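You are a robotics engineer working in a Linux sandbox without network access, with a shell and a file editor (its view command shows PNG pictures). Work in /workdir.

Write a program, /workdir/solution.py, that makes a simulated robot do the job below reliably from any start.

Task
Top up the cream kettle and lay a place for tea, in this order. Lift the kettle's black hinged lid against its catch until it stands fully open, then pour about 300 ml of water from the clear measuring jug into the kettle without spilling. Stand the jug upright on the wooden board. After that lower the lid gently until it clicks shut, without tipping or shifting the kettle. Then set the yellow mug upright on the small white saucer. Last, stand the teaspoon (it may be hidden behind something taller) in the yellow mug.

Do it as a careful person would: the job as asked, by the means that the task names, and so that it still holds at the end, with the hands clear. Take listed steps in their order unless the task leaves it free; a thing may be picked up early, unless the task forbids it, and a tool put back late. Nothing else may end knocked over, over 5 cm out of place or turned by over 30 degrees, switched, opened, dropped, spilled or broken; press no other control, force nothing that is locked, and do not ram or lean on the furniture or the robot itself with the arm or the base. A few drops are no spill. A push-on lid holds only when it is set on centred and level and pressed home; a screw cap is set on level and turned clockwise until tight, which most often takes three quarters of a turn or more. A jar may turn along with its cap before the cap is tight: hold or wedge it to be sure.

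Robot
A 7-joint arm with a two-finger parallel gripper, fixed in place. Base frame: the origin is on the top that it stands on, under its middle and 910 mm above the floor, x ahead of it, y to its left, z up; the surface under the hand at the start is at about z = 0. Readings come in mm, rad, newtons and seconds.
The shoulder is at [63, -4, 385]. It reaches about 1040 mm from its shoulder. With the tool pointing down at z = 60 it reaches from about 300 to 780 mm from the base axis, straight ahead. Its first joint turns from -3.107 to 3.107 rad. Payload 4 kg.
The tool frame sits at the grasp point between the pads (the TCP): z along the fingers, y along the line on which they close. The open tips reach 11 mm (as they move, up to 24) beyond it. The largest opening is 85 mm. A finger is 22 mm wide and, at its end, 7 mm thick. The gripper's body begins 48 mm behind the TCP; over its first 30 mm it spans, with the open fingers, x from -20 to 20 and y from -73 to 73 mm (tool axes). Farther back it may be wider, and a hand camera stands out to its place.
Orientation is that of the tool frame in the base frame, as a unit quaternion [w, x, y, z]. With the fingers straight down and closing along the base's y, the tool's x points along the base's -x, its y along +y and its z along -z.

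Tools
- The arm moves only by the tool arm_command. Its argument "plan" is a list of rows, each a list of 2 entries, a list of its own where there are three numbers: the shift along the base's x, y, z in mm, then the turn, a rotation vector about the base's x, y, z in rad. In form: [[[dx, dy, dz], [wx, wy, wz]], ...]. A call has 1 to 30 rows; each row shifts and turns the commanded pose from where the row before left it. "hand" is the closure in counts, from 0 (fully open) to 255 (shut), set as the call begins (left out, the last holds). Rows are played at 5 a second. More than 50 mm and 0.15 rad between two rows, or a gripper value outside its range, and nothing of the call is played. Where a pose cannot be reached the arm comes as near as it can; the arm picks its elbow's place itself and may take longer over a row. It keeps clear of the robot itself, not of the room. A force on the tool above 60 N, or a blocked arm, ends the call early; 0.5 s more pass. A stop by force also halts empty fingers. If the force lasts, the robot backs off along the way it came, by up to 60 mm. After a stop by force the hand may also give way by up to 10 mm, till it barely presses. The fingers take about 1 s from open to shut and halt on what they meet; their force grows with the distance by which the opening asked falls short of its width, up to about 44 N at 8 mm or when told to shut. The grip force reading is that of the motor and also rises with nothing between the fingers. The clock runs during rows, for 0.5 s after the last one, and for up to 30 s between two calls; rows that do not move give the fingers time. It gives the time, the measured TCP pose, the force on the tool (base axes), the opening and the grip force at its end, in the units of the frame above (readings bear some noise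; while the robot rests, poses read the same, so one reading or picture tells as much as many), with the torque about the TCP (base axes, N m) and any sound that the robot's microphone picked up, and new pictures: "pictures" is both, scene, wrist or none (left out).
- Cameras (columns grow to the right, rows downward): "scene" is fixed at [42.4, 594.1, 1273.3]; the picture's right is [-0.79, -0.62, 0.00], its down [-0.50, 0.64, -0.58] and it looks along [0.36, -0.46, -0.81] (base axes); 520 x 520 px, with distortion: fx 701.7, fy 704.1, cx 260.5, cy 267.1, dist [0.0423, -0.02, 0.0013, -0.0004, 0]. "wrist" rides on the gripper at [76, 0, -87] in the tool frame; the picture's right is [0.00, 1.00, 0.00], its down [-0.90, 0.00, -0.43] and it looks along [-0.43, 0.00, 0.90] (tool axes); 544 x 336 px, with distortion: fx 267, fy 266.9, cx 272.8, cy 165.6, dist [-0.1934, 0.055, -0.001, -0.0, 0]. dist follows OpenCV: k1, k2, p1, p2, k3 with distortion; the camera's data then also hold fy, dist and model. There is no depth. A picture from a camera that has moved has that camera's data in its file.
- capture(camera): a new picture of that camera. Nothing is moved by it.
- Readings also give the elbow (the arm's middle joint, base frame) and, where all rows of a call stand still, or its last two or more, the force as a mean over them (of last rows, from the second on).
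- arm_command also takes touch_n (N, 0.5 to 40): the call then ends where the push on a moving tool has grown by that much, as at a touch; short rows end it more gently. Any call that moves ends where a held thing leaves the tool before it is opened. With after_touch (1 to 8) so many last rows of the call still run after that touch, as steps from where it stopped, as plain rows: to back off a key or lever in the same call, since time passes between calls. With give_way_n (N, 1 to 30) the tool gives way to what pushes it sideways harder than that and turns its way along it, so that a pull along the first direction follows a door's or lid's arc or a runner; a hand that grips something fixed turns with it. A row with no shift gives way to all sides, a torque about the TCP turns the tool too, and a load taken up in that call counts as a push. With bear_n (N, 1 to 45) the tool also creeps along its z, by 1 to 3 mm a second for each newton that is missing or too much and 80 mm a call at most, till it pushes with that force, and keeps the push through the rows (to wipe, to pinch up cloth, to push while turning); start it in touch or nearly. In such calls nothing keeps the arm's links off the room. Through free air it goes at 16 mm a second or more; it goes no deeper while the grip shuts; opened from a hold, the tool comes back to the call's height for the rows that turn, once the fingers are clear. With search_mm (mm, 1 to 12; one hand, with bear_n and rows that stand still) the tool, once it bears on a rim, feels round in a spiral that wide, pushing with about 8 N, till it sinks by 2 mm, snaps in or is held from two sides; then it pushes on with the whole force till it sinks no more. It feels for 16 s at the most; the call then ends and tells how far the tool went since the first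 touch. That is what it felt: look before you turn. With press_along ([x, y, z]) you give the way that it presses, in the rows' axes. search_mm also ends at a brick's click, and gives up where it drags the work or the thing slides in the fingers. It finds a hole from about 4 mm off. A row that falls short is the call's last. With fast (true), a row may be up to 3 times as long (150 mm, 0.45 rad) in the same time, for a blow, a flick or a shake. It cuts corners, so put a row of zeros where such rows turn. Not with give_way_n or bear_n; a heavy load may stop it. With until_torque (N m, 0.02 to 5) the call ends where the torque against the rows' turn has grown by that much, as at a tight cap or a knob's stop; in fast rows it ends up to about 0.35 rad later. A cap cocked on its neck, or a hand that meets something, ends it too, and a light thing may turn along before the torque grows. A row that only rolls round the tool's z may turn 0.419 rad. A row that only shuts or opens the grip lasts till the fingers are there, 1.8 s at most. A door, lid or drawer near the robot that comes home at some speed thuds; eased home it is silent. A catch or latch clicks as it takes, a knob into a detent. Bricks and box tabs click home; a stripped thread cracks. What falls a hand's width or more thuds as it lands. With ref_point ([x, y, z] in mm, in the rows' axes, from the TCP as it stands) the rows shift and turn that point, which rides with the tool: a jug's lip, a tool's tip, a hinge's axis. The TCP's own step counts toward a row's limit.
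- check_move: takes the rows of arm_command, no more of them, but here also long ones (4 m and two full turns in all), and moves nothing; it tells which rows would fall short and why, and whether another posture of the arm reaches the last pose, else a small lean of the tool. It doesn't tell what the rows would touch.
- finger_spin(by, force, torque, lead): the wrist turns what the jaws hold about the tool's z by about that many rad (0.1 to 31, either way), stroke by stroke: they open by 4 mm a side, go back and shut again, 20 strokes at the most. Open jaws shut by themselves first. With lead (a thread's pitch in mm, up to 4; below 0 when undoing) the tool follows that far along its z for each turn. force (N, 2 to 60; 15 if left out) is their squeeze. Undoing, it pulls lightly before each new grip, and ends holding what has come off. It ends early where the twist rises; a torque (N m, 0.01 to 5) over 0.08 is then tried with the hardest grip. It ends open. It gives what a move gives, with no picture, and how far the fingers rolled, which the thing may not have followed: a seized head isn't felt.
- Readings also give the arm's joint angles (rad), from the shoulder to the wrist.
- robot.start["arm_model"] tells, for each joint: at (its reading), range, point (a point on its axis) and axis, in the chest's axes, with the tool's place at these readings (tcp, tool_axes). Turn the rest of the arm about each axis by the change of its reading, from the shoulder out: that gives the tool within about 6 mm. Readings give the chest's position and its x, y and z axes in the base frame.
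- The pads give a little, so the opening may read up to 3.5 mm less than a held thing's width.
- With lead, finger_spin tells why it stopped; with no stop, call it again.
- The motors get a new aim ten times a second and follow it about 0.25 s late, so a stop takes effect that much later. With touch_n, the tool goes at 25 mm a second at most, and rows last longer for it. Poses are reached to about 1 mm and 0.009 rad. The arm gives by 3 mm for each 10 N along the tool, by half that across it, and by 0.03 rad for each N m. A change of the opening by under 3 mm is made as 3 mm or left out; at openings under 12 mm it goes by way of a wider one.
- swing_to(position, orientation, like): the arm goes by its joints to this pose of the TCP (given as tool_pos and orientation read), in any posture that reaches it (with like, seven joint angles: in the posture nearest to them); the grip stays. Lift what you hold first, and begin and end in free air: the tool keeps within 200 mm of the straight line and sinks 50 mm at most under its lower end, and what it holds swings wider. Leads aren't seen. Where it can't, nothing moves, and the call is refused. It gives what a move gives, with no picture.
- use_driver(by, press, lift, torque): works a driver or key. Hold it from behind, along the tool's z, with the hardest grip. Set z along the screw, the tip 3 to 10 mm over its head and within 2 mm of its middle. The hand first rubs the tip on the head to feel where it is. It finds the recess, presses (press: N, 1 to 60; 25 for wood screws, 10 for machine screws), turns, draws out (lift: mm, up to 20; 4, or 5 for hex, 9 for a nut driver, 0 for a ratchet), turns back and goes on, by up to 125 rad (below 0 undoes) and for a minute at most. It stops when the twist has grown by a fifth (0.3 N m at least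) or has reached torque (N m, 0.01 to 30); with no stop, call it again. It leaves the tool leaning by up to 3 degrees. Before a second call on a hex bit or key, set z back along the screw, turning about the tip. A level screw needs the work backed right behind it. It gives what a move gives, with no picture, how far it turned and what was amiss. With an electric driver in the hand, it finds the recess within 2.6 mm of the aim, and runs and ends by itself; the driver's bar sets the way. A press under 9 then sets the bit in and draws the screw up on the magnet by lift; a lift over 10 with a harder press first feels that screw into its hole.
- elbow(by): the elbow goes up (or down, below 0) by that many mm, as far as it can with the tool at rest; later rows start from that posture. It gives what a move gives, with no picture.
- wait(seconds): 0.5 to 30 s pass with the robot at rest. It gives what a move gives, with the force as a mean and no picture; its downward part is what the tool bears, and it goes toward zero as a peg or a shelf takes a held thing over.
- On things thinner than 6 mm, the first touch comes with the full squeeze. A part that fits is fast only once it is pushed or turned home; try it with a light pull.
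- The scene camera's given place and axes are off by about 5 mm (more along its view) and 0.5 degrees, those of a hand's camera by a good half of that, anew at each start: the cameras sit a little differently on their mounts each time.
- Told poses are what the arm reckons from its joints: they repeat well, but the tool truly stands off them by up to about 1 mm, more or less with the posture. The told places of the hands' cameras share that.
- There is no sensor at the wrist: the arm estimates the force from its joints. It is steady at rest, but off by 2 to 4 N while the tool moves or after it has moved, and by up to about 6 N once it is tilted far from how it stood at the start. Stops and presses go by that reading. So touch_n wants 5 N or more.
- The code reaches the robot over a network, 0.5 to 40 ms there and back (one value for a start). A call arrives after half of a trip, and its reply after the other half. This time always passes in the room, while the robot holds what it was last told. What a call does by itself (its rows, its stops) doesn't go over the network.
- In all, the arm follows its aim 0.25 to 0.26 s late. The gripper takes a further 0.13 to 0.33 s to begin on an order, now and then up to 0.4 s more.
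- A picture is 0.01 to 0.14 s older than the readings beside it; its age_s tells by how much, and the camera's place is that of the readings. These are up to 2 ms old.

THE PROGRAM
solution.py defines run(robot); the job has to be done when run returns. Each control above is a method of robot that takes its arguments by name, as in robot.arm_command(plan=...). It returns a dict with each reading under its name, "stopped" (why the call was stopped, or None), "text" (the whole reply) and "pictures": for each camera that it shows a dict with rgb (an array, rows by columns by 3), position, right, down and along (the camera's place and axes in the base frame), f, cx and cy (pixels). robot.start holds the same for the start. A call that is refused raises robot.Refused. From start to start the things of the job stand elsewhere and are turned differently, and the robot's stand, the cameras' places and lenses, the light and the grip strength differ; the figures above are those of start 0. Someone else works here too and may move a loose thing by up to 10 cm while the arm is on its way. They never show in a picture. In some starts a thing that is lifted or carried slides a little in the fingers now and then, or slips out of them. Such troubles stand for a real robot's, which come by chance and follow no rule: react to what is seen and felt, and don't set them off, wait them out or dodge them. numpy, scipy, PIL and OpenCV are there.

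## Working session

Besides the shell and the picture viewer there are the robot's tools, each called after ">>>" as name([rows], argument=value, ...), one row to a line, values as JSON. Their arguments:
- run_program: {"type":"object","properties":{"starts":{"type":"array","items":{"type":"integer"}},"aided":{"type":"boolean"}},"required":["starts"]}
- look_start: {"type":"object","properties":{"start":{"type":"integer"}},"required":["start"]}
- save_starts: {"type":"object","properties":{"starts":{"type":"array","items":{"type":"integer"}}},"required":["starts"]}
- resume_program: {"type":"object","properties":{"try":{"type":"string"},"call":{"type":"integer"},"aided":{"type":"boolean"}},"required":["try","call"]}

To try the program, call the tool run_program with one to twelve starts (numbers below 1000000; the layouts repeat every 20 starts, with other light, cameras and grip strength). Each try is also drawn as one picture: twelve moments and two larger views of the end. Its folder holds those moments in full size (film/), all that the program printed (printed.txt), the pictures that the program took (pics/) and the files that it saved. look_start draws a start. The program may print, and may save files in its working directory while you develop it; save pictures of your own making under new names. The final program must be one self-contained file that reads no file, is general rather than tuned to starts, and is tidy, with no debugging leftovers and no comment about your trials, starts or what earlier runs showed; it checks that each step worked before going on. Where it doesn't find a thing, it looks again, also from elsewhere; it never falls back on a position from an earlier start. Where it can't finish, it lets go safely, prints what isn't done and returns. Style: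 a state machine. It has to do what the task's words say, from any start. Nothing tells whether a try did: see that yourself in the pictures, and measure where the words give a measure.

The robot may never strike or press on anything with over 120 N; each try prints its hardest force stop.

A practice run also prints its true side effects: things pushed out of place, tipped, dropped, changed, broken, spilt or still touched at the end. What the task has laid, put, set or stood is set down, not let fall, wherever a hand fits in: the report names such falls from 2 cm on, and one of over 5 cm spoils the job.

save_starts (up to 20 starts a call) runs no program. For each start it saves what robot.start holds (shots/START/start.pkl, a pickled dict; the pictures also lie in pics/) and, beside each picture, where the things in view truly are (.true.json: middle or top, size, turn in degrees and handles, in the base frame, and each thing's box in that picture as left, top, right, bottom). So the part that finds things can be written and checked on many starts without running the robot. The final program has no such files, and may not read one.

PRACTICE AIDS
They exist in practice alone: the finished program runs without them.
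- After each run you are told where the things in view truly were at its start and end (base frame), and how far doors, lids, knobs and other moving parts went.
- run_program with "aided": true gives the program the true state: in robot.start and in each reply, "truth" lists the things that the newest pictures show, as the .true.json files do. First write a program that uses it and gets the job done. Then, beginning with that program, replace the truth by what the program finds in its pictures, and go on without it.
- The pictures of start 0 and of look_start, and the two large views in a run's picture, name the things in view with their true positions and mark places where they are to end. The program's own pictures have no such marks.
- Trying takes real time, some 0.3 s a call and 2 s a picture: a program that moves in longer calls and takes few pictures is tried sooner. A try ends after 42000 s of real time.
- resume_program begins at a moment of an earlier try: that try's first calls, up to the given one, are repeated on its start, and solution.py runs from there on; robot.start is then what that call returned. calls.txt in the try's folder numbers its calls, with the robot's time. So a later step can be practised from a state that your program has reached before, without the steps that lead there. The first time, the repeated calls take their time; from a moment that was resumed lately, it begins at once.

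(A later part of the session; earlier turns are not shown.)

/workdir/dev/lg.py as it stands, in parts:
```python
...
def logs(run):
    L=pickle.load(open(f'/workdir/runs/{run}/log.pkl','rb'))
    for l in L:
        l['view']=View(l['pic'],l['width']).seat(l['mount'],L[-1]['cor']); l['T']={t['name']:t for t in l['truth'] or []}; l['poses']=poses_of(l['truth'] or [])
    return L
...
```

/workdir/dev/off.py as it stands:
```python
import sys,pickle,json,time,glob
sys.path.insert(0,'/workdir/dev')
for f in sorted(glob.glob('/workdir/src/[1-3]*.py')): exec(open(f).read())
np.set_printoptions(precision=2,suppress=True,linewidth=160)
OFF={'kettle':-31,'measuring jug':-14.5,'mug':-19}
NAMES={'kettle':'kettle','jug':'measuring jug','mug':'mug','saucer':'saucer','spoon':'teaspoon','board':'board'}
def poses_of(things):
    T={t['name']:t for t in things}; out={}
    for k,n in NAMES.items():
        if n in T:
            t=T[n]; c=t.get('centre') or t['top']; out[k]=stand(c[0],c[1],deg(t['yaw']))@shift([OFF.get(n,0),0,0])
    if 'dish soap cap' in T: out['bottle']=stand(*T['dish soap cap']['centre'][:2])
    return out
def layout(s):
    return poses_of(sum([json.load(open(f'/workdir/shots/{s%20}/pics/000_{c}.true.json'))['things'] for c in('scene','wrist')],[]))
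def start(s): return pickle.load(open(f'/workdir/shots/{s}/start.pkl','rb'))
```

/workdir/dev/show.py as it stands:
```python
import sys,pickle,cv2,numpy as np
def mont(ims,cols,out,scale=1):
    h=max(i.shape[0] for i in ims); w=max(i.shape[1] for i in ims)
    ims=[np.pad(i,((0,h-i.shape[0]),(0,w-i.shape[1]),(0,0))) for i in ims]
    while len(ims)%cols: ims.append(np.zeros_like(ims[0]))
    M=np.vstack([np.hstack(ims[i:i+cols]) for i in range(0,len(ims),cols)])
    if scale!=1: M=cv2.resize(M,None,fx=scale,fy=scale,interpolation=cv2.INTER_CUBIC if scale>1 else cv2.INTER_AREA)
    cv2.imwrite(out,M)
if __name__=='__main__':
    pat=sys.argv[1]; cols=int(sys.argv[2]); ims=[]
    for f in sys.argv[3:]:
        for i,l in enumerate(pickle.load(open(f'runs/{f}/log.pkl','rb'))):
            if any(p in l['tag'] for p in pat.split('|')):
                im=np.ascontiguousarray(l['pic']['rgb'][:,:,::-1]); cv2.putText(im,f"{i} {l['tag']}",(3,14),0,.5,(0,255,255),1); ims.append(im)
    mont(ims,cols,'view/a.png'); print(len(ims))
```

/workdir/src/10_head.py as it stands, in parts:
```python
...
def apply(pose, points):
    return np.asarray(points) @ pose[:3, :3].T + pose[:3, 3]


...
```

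```bash
cd /workdir && ls dev runs && cat dev/b.sh dev/log.py dev/x1.py dev/lg.py dev/err.py dev/calls.py
```

```text
dev:
b.sh
ba.py
base0.py
c1.py
cal.py
calls.py
data.py
e1.py
e2.py
e3.py
e4.py
ehead.py
err.py
fake.py
geo.py
kin0.py
lg.py
log.py
mont.py
mont2.py
off.py
p1.py
show.py
summ.py
t.py
x1.py

runs:
002_start0
003_start0
003_start4
004_start0
004_start4
005_start0
005_start4
006_start7
007_start7
008_start0
008_start1
008_start2
008_start3
008_start4
008_start5
008_start6
008_start7
008_start8
008_start9
009_start4
010_start4
010_start7
011_start7
#!/bin/sh
cd /workdir && cat src/*.py dev/log.py "$@" > solution.py && python3 -m pyflakes solution.py 2>/dev/null | head; python3 -m py_compile solution.py && rm -rf __pycache__


# ---- dev logging (not part of the final program)
import pickle, sys, traceback
LOG, CALLS = [], []
class Spy:
    def __init__(s, robot): s.r = robot; s.start = robot.start; s.Refused = robot.Refused; s.truth = None; s.n = 0
    def __getattr__(s, name):
        def call(**k):
            f = sys._getframe(1); st = []
            while f:
                if f.f_code.co_name not in ('run', '<module>', 'command', 'glide', 'go', 'call', 'snap', '<listcomp>', '<genexpr>', 'w') and 'self' in f.f_locals and isinstance(f.f_locals['self'], (Job, Eyes, Motion)):
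                    nm = f.f_locals.get('name'); st.append(f.f_code.co_name + (':' + nm if isinstance(nm, str) else ''))
                f = f.f_back
            s.tag = '/'.join(st[::-1]); s.n += 1
            r = getattr(s.r, name)(**k); s.truth = r.get('truth')
            if name != 'capture':
                keys = ('time_s','tool_pos','orientation','ft_force','wrist_torque','width','grasp_force','joint angles','elbow','chest position','chest axes','mean force')
                note = [l for l in r['text'].split('\n') if l.split(':')[0] not in keys and l.strip()]
                CALLS.append(dict(n=s.n, tag=s.tag, name=name, rows=len(k.get('plan', [])), note=note, **{q: r[q] for q in ('time_s', 'tool_pos', 'ft_force', 'wrist_torque', 'width', 'grasp_force', 'joint angles', 'stopped')}))
            return r
        return call
def run(robot):
    spy = Spy(robot); job = Job(spy); e = job.eyes
    def hook(name):
        f = getattr(e, name)
        def w(*a):
            r = f(*a)
            if name == 'snap':
                LOG.append(dict(n=spy.n, tag=spy.tag, pic=r.picture, tool=job.motion.pose, width=job.motion.width, truth=spy.truth, mount=e.mount, cor=e.correction, places=dict(e.places), lid=e.lid, grip=job.grip, held=job.held, res=[]))
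            else:
                LOG[-1]['res'].append((name, [x for x in a if not isinstance(x, View)], r))
            return r
        setattr(e, name, w)
    for name in ('snap', 'match', 'lid_angle', 'water_ml', 'grip_on', 'spoon_in_mug'):
        if hasattr(e, name): hook(name)
    try:
        if 'SETUP' in globals(): SETUP(job, robot)
        job.run()
    except Exception: traceback.print_exc(limit=-3)
    finally:
        pickle.dump(LOG, open('log.pkl', 'wb')); pickle.dump(CALLS, open('calls.pkl', 'wb'))
        print('done', job.done, 't', job.motion.reading['time_s'], 'ml', [round(r[2]) for l in LOG for r in l['res'] if r[0] == 'water_ml'], 'lid', [round(np.degrees(r[2]), 1) for l in LOG for r in l['res'] if r[0] == 'lid_angle'])
TESTS=[(80,60,7),(80,55,10),(80,50,14),(80,65,4),(90,55,10),(70,55,10)]
def SETUP(job,robot):
    m,e=job.motion,job.eyes
    def truth():
        e.snap(); t=[t for t in LOG[-1]['truth'] if t['name']=='measuring jug']; return t[0] if t else None
    def rel(g):
        t=truth(); LOG[-1]['grip']=g
        if not t: return '?'
        I=g@np.linalg.inv(m.pose); h=apply(I,t['handles'][0])-[95,0,80]; c=apply(I,t['centre'])-[14.5,0,72.5]
        return 'h%d,%d,%d c%d,%d t%d w%.1f'%(*h.round(),*c[1:].round(),t['tilt'],m.width)
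    def main():
        e.take_stock(); job.jug_home=e.places['jug']
        for z,lean,reach in TESTS:
            try:
              for _ in range(2):
                e.locate('jug'); J=e.places['jug']
                T=lambda a:shift([0,0,80])@turn(Y,-deg(a),np.array([95,0,80.]))
                moves=[taking(pinch([96,0,z],deg(s),deg(lean),0,reach),lift=80,cost=0) for s in JUG_SIDES]
                for o in moves: o['own']+=[T(a)@o['grip'] for a in(20,40)]
                opts=job.rank('jug',moves,'jug')
                if opts and opts[0]['score']>2: break
                job.turn_round("jug", jug_pushes(), 45, (15, 26), 2, moves); print('turned',e.places['jug'][:2,3].round(),round(np.degrees(yaw_of(e.places['jug']))))
              o=m.reach(opts,e.posts()); g=o['grip']; J=e.confirm('jug',e.snap()); job.opening=21; m.open_to(21)
              m.go([J@backed(g,70),J@g],NEAR_PACE,touch_n=12); out=[rel(g)]
              m.open_to(0); out.append(rel(g))
              m.go([raised(J@g,20)],FINE_PACE); out.append(rel(g))
              m.glide([raised(J@g,80)],NEAR_PACE)
              for a in(20,36,0):
                    m.glide([J@T(a)@g],NEAR_PACE); out.append(rel(g))
              m.glide([raised(J@g,35)],NEAR_PACE); m.glide([J@g],FINE_PACE,touch_n=10)
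              print(z,lean,reach,'%d N'%m.reading['grasp_force'],' | '.join(out))
            except Trouble as t: print(z,lean,reach,t)
            job.release()
    job.run=main
exec(open('/workdir/dev/data.py').read())
for f in sorted(glob.glob('/workdir/src/[4-9]*.py')): exec(open(f).read())
def logs(run):
    L=pickle.load(open(f'/workdir/runs/{run}/log.pkl','rb'))
    for l in L:
        l['view']=View(l['pic'],l['width']).seat(l['mount'],L[-1]['cor']); l['T']={t['name']:t for t in l['truth'] or []}; l['poses']=poses_of(l['truth'] or [])
    return L
def six(M): return np.r_[M[:3,3],np.degrees(Rotation.from_matrix(M[:3,:3]).as_rotvec())].round(1)
def thing_of(l,n): return OPEN_KETTLE if n=='kettle' and l['lid']>.7 else THINGS[n]
def pic(l,k=1):
    o=[]
    for f,a,r in l['res']:
        if f=='match' and r is not None: o.append(thing_of(l,a[0]).outline.at(r))
        if f=='grip_on': o.append(THINGS[a[0]].outline.at(l['view'].tool@np.linalg.inv(r)))
    im=draw(l['view'],o,k); cv2.putText(im,f"{l['n']} {l['tag']}",(3,12),0,.42,(0,255,255),1); return im
if __name__=='__main__' and sys.argv[0].endswith('lg.py'):
    pat=sys.argv[1].split('|'); ims=[]
    for run in sys.argv[3:]:
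        for l in logs(run):
            if any(p==str(l['n']) if p.isdigit() else p in l['tag'] for p in pat):
                ims.append(pic(l))
                for f,a,r in l['res']:
                    if f=='grip_on': print(run,l['n'],f,a[0],six(a[1]@np.linalg.inv(r)),{k:v for k,v in l['T'].get(NAMES[a[0]],{}).items() if k in('centre','tilt','yaw')},'est',apply(l['view'].tool@np.linalg.inv(r),[-OFF.get(NAMES[a[0]],0),0,{'jug':72.5,'mug':47.5}.get(a[0],7)]).round(),np.degrees(np.arccos((l['view'].tool@np.linalg.inv(r))[2,2])).round(1))
    mont(ims,int(sys.argv[2]),'view/a.png')
# perception errors against the truth, in the thing's frame. usage: err.py PATTERN runs...
exec(open('/workdir/dev/lg.py').read())
E={}
for run in sys.argv[2:]:
    for l in logs(run):
        ms=[(a[0],r) for f,a,r in l['res'] if f=='match']
        for n in dict.fromkeys(n for n,_ in ms):
            r=[r for k,r in ms if k==n][-1]; key=l['tag'].split('/')[0]+':'+n+(' g' if 'grasp' in l['tag'] else '')
            if not any(p in key for p in sys.argv[1].split('|')): continue
            if r is None: print(run,l['n'],key,'NO MATCH'); continue
            if n not in l['poses']: continue
            d=np.linalg.inv(l['poses'][n])@r; per=THINGS[n].period; th=thing_of(l,n)
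            E.setdefault(key,[]).append([*d[:2,3],(np.degrees(yaw_of(d))+per/2)%per-per/2,agreement(l['view'],th.outline.at(r),min(th.faint/2,.05))])
for k,e in E.items(): e=np.array(e); print(k,len(e),'mean',e.mean(0).round(1)[:3],'sd',e.std(0).round(1)[:3],'max',abs(e).max(0).round(1)[:3],'share>=',e[:,3].min().round(2))
import sys,pickle,numpy as np
C=pickle.load(open(f'runs/{sys.argv[1]}/calls.pkl','rb')); a=int(sys.argv[2]) if len(sys.argv)>2 and sys.argv[2].isdigit() else 0; b=int(sys.argv[3]) if len(sys.argv)>3 else 10**6
pat=sys.argv[2] if len(sys.argv)>2 and not sys.argv[2].isdigit() else ''
for c in C:
    if a<=c['n']<=b and any(p in c['tag'] for p in pat.split('|')):
        print(c['n'],c['tag'].replace('/reach','')[-44:],c['name'][:1],c['rows'],'t%.0f'%c['time_s'],np.round(c['tool_pos']).astype(int).tolist(),'F',c['ft_force'],'w',c['width'],round(c['grasp_force']),(c['stopped'] or '')[:70],[n[:110] for n in c['note'] if 'allow' not in n and not n.startswith('stopped')] or '')
```

```bash
cd /workdir && cat dev/fake.py dev/data.py; nproc; free -g
```

```text
# kinematic stand-in for the robot: checks the planning on all layouts. usage: fake.py FIRST LAST [jitter]
exec(open('/workdir/dev/off.py').read())
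for f in sorted(glob.glob('/workdir/src/[4-9]*.py')): exec(open(f).read())
class Fake:
    class Refused(Exception): pass
    def __init__(s,st):
        s.start=st; s.arm=Arm(st); s.q=np.array(st['joint angles']); s.cmd=s.arm.forward(s.q[None])[0][0]; s.w=85.; s.t=0; s.swings=0; s.job=None; s.low=(1e9,''); s.bottle=None
    def reply(s,stopped=None):
        p=s.arm.forward(s.q[None])[0][0]
        return {'tool_pos':p[:3,3],'orientation':np.roll(Rotation.from_matrix(p[:3,:3]).as_quat(),1),'joint angles':s.q.copy(),'width':s.w,'text':'click','stopped':stopped,'time_s':s.t,'ft_force':[0,0,0]}
    def arm_command(s,plan,pictures=None,hand=None,**k):
        assert len(plan)<=30
        if hand is not None: s.w=np.interp(hand,[0,100,200,255],[85,52.4,18.4,0]) if hand<255 else s.expect
        for d,w in plan:
            assert np.linalg.norm(d)<=50 and np.linalg.norm(w)<=.15
            s.cmd[:3,3]+=d; s.cmd[:3,:3]=Rotation.from_rotvec(w).as_matrix()@s.cmd[:3,:3]
            q,e=s.arm.settle(s.q[None],s.cmd[None],6); s.q=q[0]; s.t+=.2
            if s.bottle is not None:
                c=s.arm.clearance(q,[(*s.bottle[:2,3],32,195)],s.job.motion.balls)[0]
                if c<s.low[0]: s.low=(round(c),s.job.state,s.cmd[:3,3].round(),s.cmd[:3,2].round(1))
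            if e[0]>3: s.cmd=s.arm.forward(q)[0][0]; return s.reply('fell short %s'%s.q.round(1))
        s.t+=.5
        return s.reply()
    def wait(s,seconds): s.t+=seconds; return s.reply()
    def swing_to(s,position,orientation,like):
        s.q=np.array(like); s.cmd=s.arm.forward(s.q[None])[0][0]; s.t+=8; s.swings+=1; return s.reply()
def trial(n,jit):
    rng=np.random.default_rng(n); T=layout(n); r=Fake(start(n%20)); r.bottle=T.pop('bottle',None)
    if jit:
        for _ in range(100):
            k=rng.choice(list(T)); a=rng.uniform(0,7); P=shift([jit*np.cos(a),jit*np.sin(a),0])@T[k]@turn(Z,rng.uniform(-.5,.5)); b=cover(THINGS[k].posts)
            if room(apply(P,b[:,:3])[None],b[:,3],[(*apply(Q,[x,y,0])[:2],R,h) for m,Q in T.items() if m!=k for x,y,R,h in THINGS[m].posts])[0]>15: T[k]=P; break
    j=Job(r); r.job=j; e=j.eyes; notes=[]
    e.snap=lambda:None; e.calibrate=lambda v:None; e.candidates=lambda n,v:[T[n]]
    e.spot=e.match=lambda n,v,g:g; e.grip_on=lambda n,g:g
    e.water_ml=lambda v:390 if j.water is None else j.water
    e.lid_angle=lambda v:LID_OPEN if e.lid<.5 else 0
    e.spoon_in_mug=lambda v:True
    g0=j.grasp
    def grasp(name,options,opening,widths):
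        r.expect=np.mean(widths); notes.append(f"{name}{options[0]['score']:.1f}" if options else name+'-'); return g0(name,options,opening,widths)
    j.grasp=grasp
    for nm in 'take_stock open_lid take_jug pour stand_jug check_jug shut_lid take_mug set_mug check_mug take_spoon stand_spoon check_spoon'.split():
        def wrapd(f=getattr(j,nm),nm=nm):
            def g(): j.state=nm; return f()
            g.__name__=nm; return g
        setattr(j,nm,wrapd())
    import io,contextlib; out=io.StringIO(); t0=time.time()
    with contextlib.redirect_stdout(out): j.run()
    return f"{n} done {j.done} t{r.t:.0f} cpu{time.time()-t0:.0f} sw{r.swings} bottle{r.low if r.low[0]<50 else ''} {' '.join(notes[:12])} {dict(Counter(out.getvalue().splitlines())) or ''}"
if __name__=='__main__':
    from multiprocessing import Pool
    jit=float(sys.argv[3]) if len(sys.argv)>3 else 0
    with Pool() as p:
        for l in p.starmap(trial,[(n,jit) for n in range(int(sys.argv[1]),int(sys.argv[2]))]): print(l)
exec(open('/workdir/dev/off.py').read())
from show import mont
import copy
def calib(vs,tools):
    mount=np.mean([np.linalg.inv(t)@v.told for v,t in zip(vs,tools)],0)
    v=copy.copy(vs[0]); v.fields=np.mean([w.fields for w in vs],0); v.camera=np.eye(4); v.clear=np.ones((336,544),np.uint8)
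    x,q=fit(v,lambda n:PADS.at(np.linalg.inv(mount@nudge(n))),[1.5,1.5,3,.3,.3,.3],(12,8,5,3,2,2),.1)
    return mount,nudge(x)
def load(run):
    L=pickle.load(open(f'/workdir/runs/{run}/log.pkl','rb'))
    for l in L: l['view']=View(l['pic'],l['width'])
    S=[l for l in L if l['tag'] in('start','survey')]
    mount,cor=calib([l['view'] for l in S],[l['tool'] for l in S])
    for l in L: l['view'].seat(mount,cor); l['poses']=poses_of(l['truth']) if l.get('truth') else {}
    return L
def rect(v,P,z,xr,yr,res=.25):
    x,y=np.meshgrid(np.arange(*xr,res),np.arange(yr[1],yr[0],-res)); uv=v.project(apply(P,np.stack([x,y,0*x+z],-1))).astype(np.float32)
    return cv2.remap(np.ascontiguousarray(v.picture['rgb'][:,:,::-1]),uv[...,0],uv[...,1],cv2.INTER_CUBIC)
def grid(im,xr,yr,res=.25,g=10):
    im=np.ascontiguousarray(im.astype(np.uint8))
    for a in range(-200,200,g):
        for b in range(-200,200,g): cv2.circle(im,(int((a-xr[0])/res),int((yr[1]-b)/res)),1,(0,0,255) if a%50 and b%50 else (0,255,0),-1)
        if a%20==0: cv2.putText(im,str(a),(int((a-xr[0])/res)-10,12),0,.4,(255,0,0),1); cv2.putText(im,str(a),(2,int((yr[1]-a)/res)+4),0,.4,(255,0,0),1)
    return im
def draw(v,outlines,k=2,box=None):
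    im=cv2.resize(np.ascontiguousarray(v.picture['rgb'][:,:,::-1]),None,fx=k,fy=k,interpolation=cv2.INTER_CUBIC)
    for o in outlines:
        for p in v.project(o.probes[:,0]): cv2.circle(im,tuple((((p+.5)*k-.5)*8).astype(int)),8,(0,0,255),-1,cv2.LINE_AA,3)
    return im
2
               total        used        free      shared  buff/cache   available
Mem:               3           0           3           0           0           3
Swap:              0           0           0
```

View /workdir/start0/pics/000_scene.png

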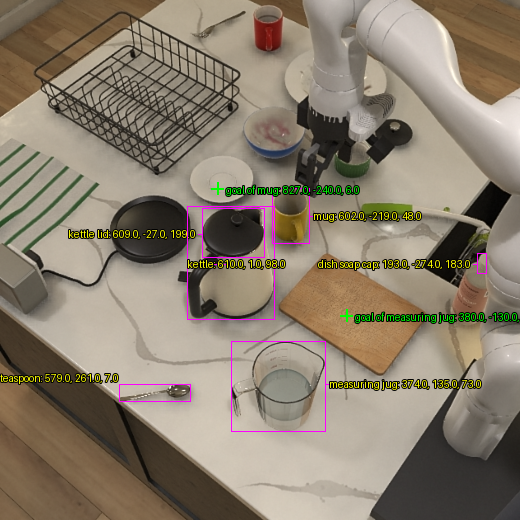

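```bash
cd /workdir && cat dev/off.py dev/show.py | head -80; cat > dev/t.py <<'E'
exec(open('/workdir/dev/lg.py').read())
for run in ['009_start4','010_start4','010_start7','011_start7']:
    for l in logs(run):
        if l['lid']>.7 or 'swing_lid' in l['tag']:
            K=l['poses'].get('kettle')
            print(run,l['n'],l['tag'],None if K is None else apply(np.linalg.inv(K),l['view'].camera[:3,3]).round(),[(f,a[0] if a else '',r is not None) for f,a,r in l['res']])
E
python3 dev/t.py
```

```text
import sys,pickle,json,time,glob
sys.path.insert(0,'/workdir/dev')
for f in sorted(glob.glob('/workdir/src/[1-3]*.py')): exec(open(f).read())
np.set_printoptions(precision=2,suppress=True,linewidth=160)
OFF={'kettle':-31,'measuring jug':-14.5,'mug':-19}
NAMES={'kettle':'kettle','jug':'measuring jug','mug':'mug','saucer':'saucer','spoon':'teaspoon','board':'board'}
def poses_of(things):
    T={t['name']:t for t in things}; out={}
    for k,n in NAMES.items():
        if n in T:
            t=T[n]; c=t.get('centre') or t['top']; out[k]=stand(c[0],c[1],deg(t['yaw']))@shift([OFF.get(n,0),0,0])
    if 'dish soap cap' in T: out['bottle']=stand(*T['dish soap cap']['centre'][:2])
    return out
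def layout(s):
    return poses_of(sum([json.load(open(f'/workdir/shots/{s%20}/pics/000_{c}.true.json'))['things'] for c in('scene','wrist')],[]))
def start(s): return pickle.load(open(f'/workdir/shots/{s}/start.pkl','rb'))
import sys,pickle,cv2,numpy as np
def mont(ims,cols,out,scale=1):
    h=max(i.shape[0] for i in ims); w=max(i.shape[1] for i in ims)
    ims=[np.pad(i,((0,h-i.shape[0]),(0,w-i.shape[1]),(0,0))) for i in ims]
    while len(ims)%cols: ims.append(np.zeros_like(ims[0]))
    M=np.vstack([np.hstack(ims[i:i+cols]) for i in range(0,len(ims),cols)])
    if scale!=1: M=cv2.resize(M,None,fx=scale,fy=scale,interpolation=cv2.INTER_CUBIC if scale>1 else cv2.INTER_AREA)
    cv2.imwrite(out,M)
if __name__=='__main__':
    pat=sys.argv[1]; cols=int(sys.argv[2]); ims=[]
    for f in sys.argv[3:]:
        for i,l in enumerate(pickle.load(open(f'runs/{f}/log.pkl','rb'))):
            if any(p in l['tag'] for p in pat.split('|')):
                im=np.ascontiguousarray(l['pic']['rgb'][:,:,::-1]); cv2.putText(im,f"{i} {l['tag']}",(3,14),0,.5,(0,255,255),1); ims.append(im)
    mont(ims,cols,'view/a.png'); print(len(ims))
009_start4 14 open_lid/swing_lid/grasp:kettle [  7.  30. 438.] [('match', 'kettle', True)]
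009_start4 23 open_lid/swing_lid [295.  30. 282.] [('lid_angle', '', True)]
009_start4 26 take_jug/locate:kettle/look [ 11.   0. 531.] [('match', 'kettle', True)]
009_start4 29 take_jug/locate:jug/look [ 82. 222. 347.] [('match', 'jug', True), ('water_ml', '', True)]
009_start4 33 take_jug/lift:jug/grasp:jug [325. 272. 275.] [('match', 'jug', True)]
009_start4 40 pour/locate:kettle/look [157. 142. 462.] [('match', 'kettle', False), ('match', 'kettle', False), ('match', 'kettle', False)]
009_start4 42 pour/locate:kettle/look [158. 142. 463.] [('match', 'kettle', False), ('match', 'kettle', False), ('match', 'kettle', False)]
009_start4 44 pour/locate:kettle/look [227. 213. 594.] [('match', 'kettle', True)]
009_start4 45 pour/grip_on:jug [227. 213. 594.] [('grip_on', 'jug', True)]
009_start4 49 pour/grip_on:jug [-92.  23. 414.] [('grip_on', 'jug', True)]
009_start4 53 pour/grip_on:jug [-31.  28. 419.] [('grip_on', 'jug', True)]
009_start4 59 pour/locate:kettle/look [-215.   81.  446.] [('match', 'kettle', True)]
009_start4 60 pour/grip_on:jug [-216.   81.  446.] [('grip_on', 'jug', True)]
009_start4 62 pour/locate:kettle/look [-234.   45.  445.] [('match', 'kettle', False), ('match', 'kettle', False), ('match', 'kettle', True)]
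009_start4 64 pour/locate:kettle/look [-99.  61. 445.] [('match', 'kettle', False), ('match', 'kettle', False), ('match', 'kettle', False)]
009_start4 66 pour/locate:kettle/look [-202.  102.  568.] [('match', 'kettle', True)]
009_start4 67 pour/grip_on:jug [-202.  102.  568.] [('grip_on', 'jug', True)]
009_start4 69 pour/locate:kettle/look [-122.   55.  445.] [('match', 'kettle', False), ('match', 'kettle', False), ('match', 'kettle', False)]
009_start4 71 pour/locate:kettle/look [-124.   55.  445.] [('match', 'kettle', False), ('match', 'kettle', True)]
009_start4 73 pour/locate:kettle/look [-183.  212.  568.] [('match', 'kettle', True)]
009_start4 76 pour/locate:kettle/look [-348.   63.  447.] [('match', 'kettle', False), ('match', 'kettle', False), ('match', 'kettle', False)]
009_start4 78 pour/locate:kettle/look [-348.   66.  446.] [('match', 'kettle', False), ('match', 'kettle', False), ('match', 'kettle', False)]
009_start4 80 pour/locate:kettle/look [-260.  134.  569.] [('match', 'kettle', False), ('match', 'kettle', False), ('match', 'kettle', False)]
009_start4 83 pour/locate:kettle/look [-192.  -86.  497.] [('match', 'kettle', False), ('match', 'kettle', True)]
009_start4 85 pour/locate:kettle/look [-239. -142.  443.] [('match', 'kettle', True)]
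009_start4 87 pour/locate:kettle/look [-273.   29.  568.] [('match', 'kettle', False), ('match', 'kettle', False), ('match', 'kettle', False)]
009_start4 90 pour/locate:kettle/look [-140.  -20.  447.] [('match', 'kettle', False), ('match', 'kettle', False), ('match', 'kettle', False)]
009_start4 92 pour/locate:kettle/look [-140.  -20.  445.] [('match', 'kettle', False), ('match', 'kettle', False), ('match', 'kettle', False)]
009_start4 94 pour/locate:kettle/look [-225.  100.  568.] [('match', 'kettle', True)]
009_start4 95 pour/grip_on:jug [-225.  100.  568.] [('grip_on', 'jug', True)]
009_start4 97 pour/locate:kettle/look [-113.   56.  446.] [('match', 'kettle', False), ('match', 'kettle', True)]
009_start4 99 pour/locate:kettle/look [-129.  115.  446.] [('match', 'kettle', False), ('match', 'kettle', True)]
009_start4 101 pour/locate:kettle/look [-124.  136.  567.] [('match', 'kettle', True)]
```

```bash
cd /workdir && python3 dev/lg.py '26|40|44|59|49|53' 2 009_start4 >/dev/null
```

```text
(no output)
```

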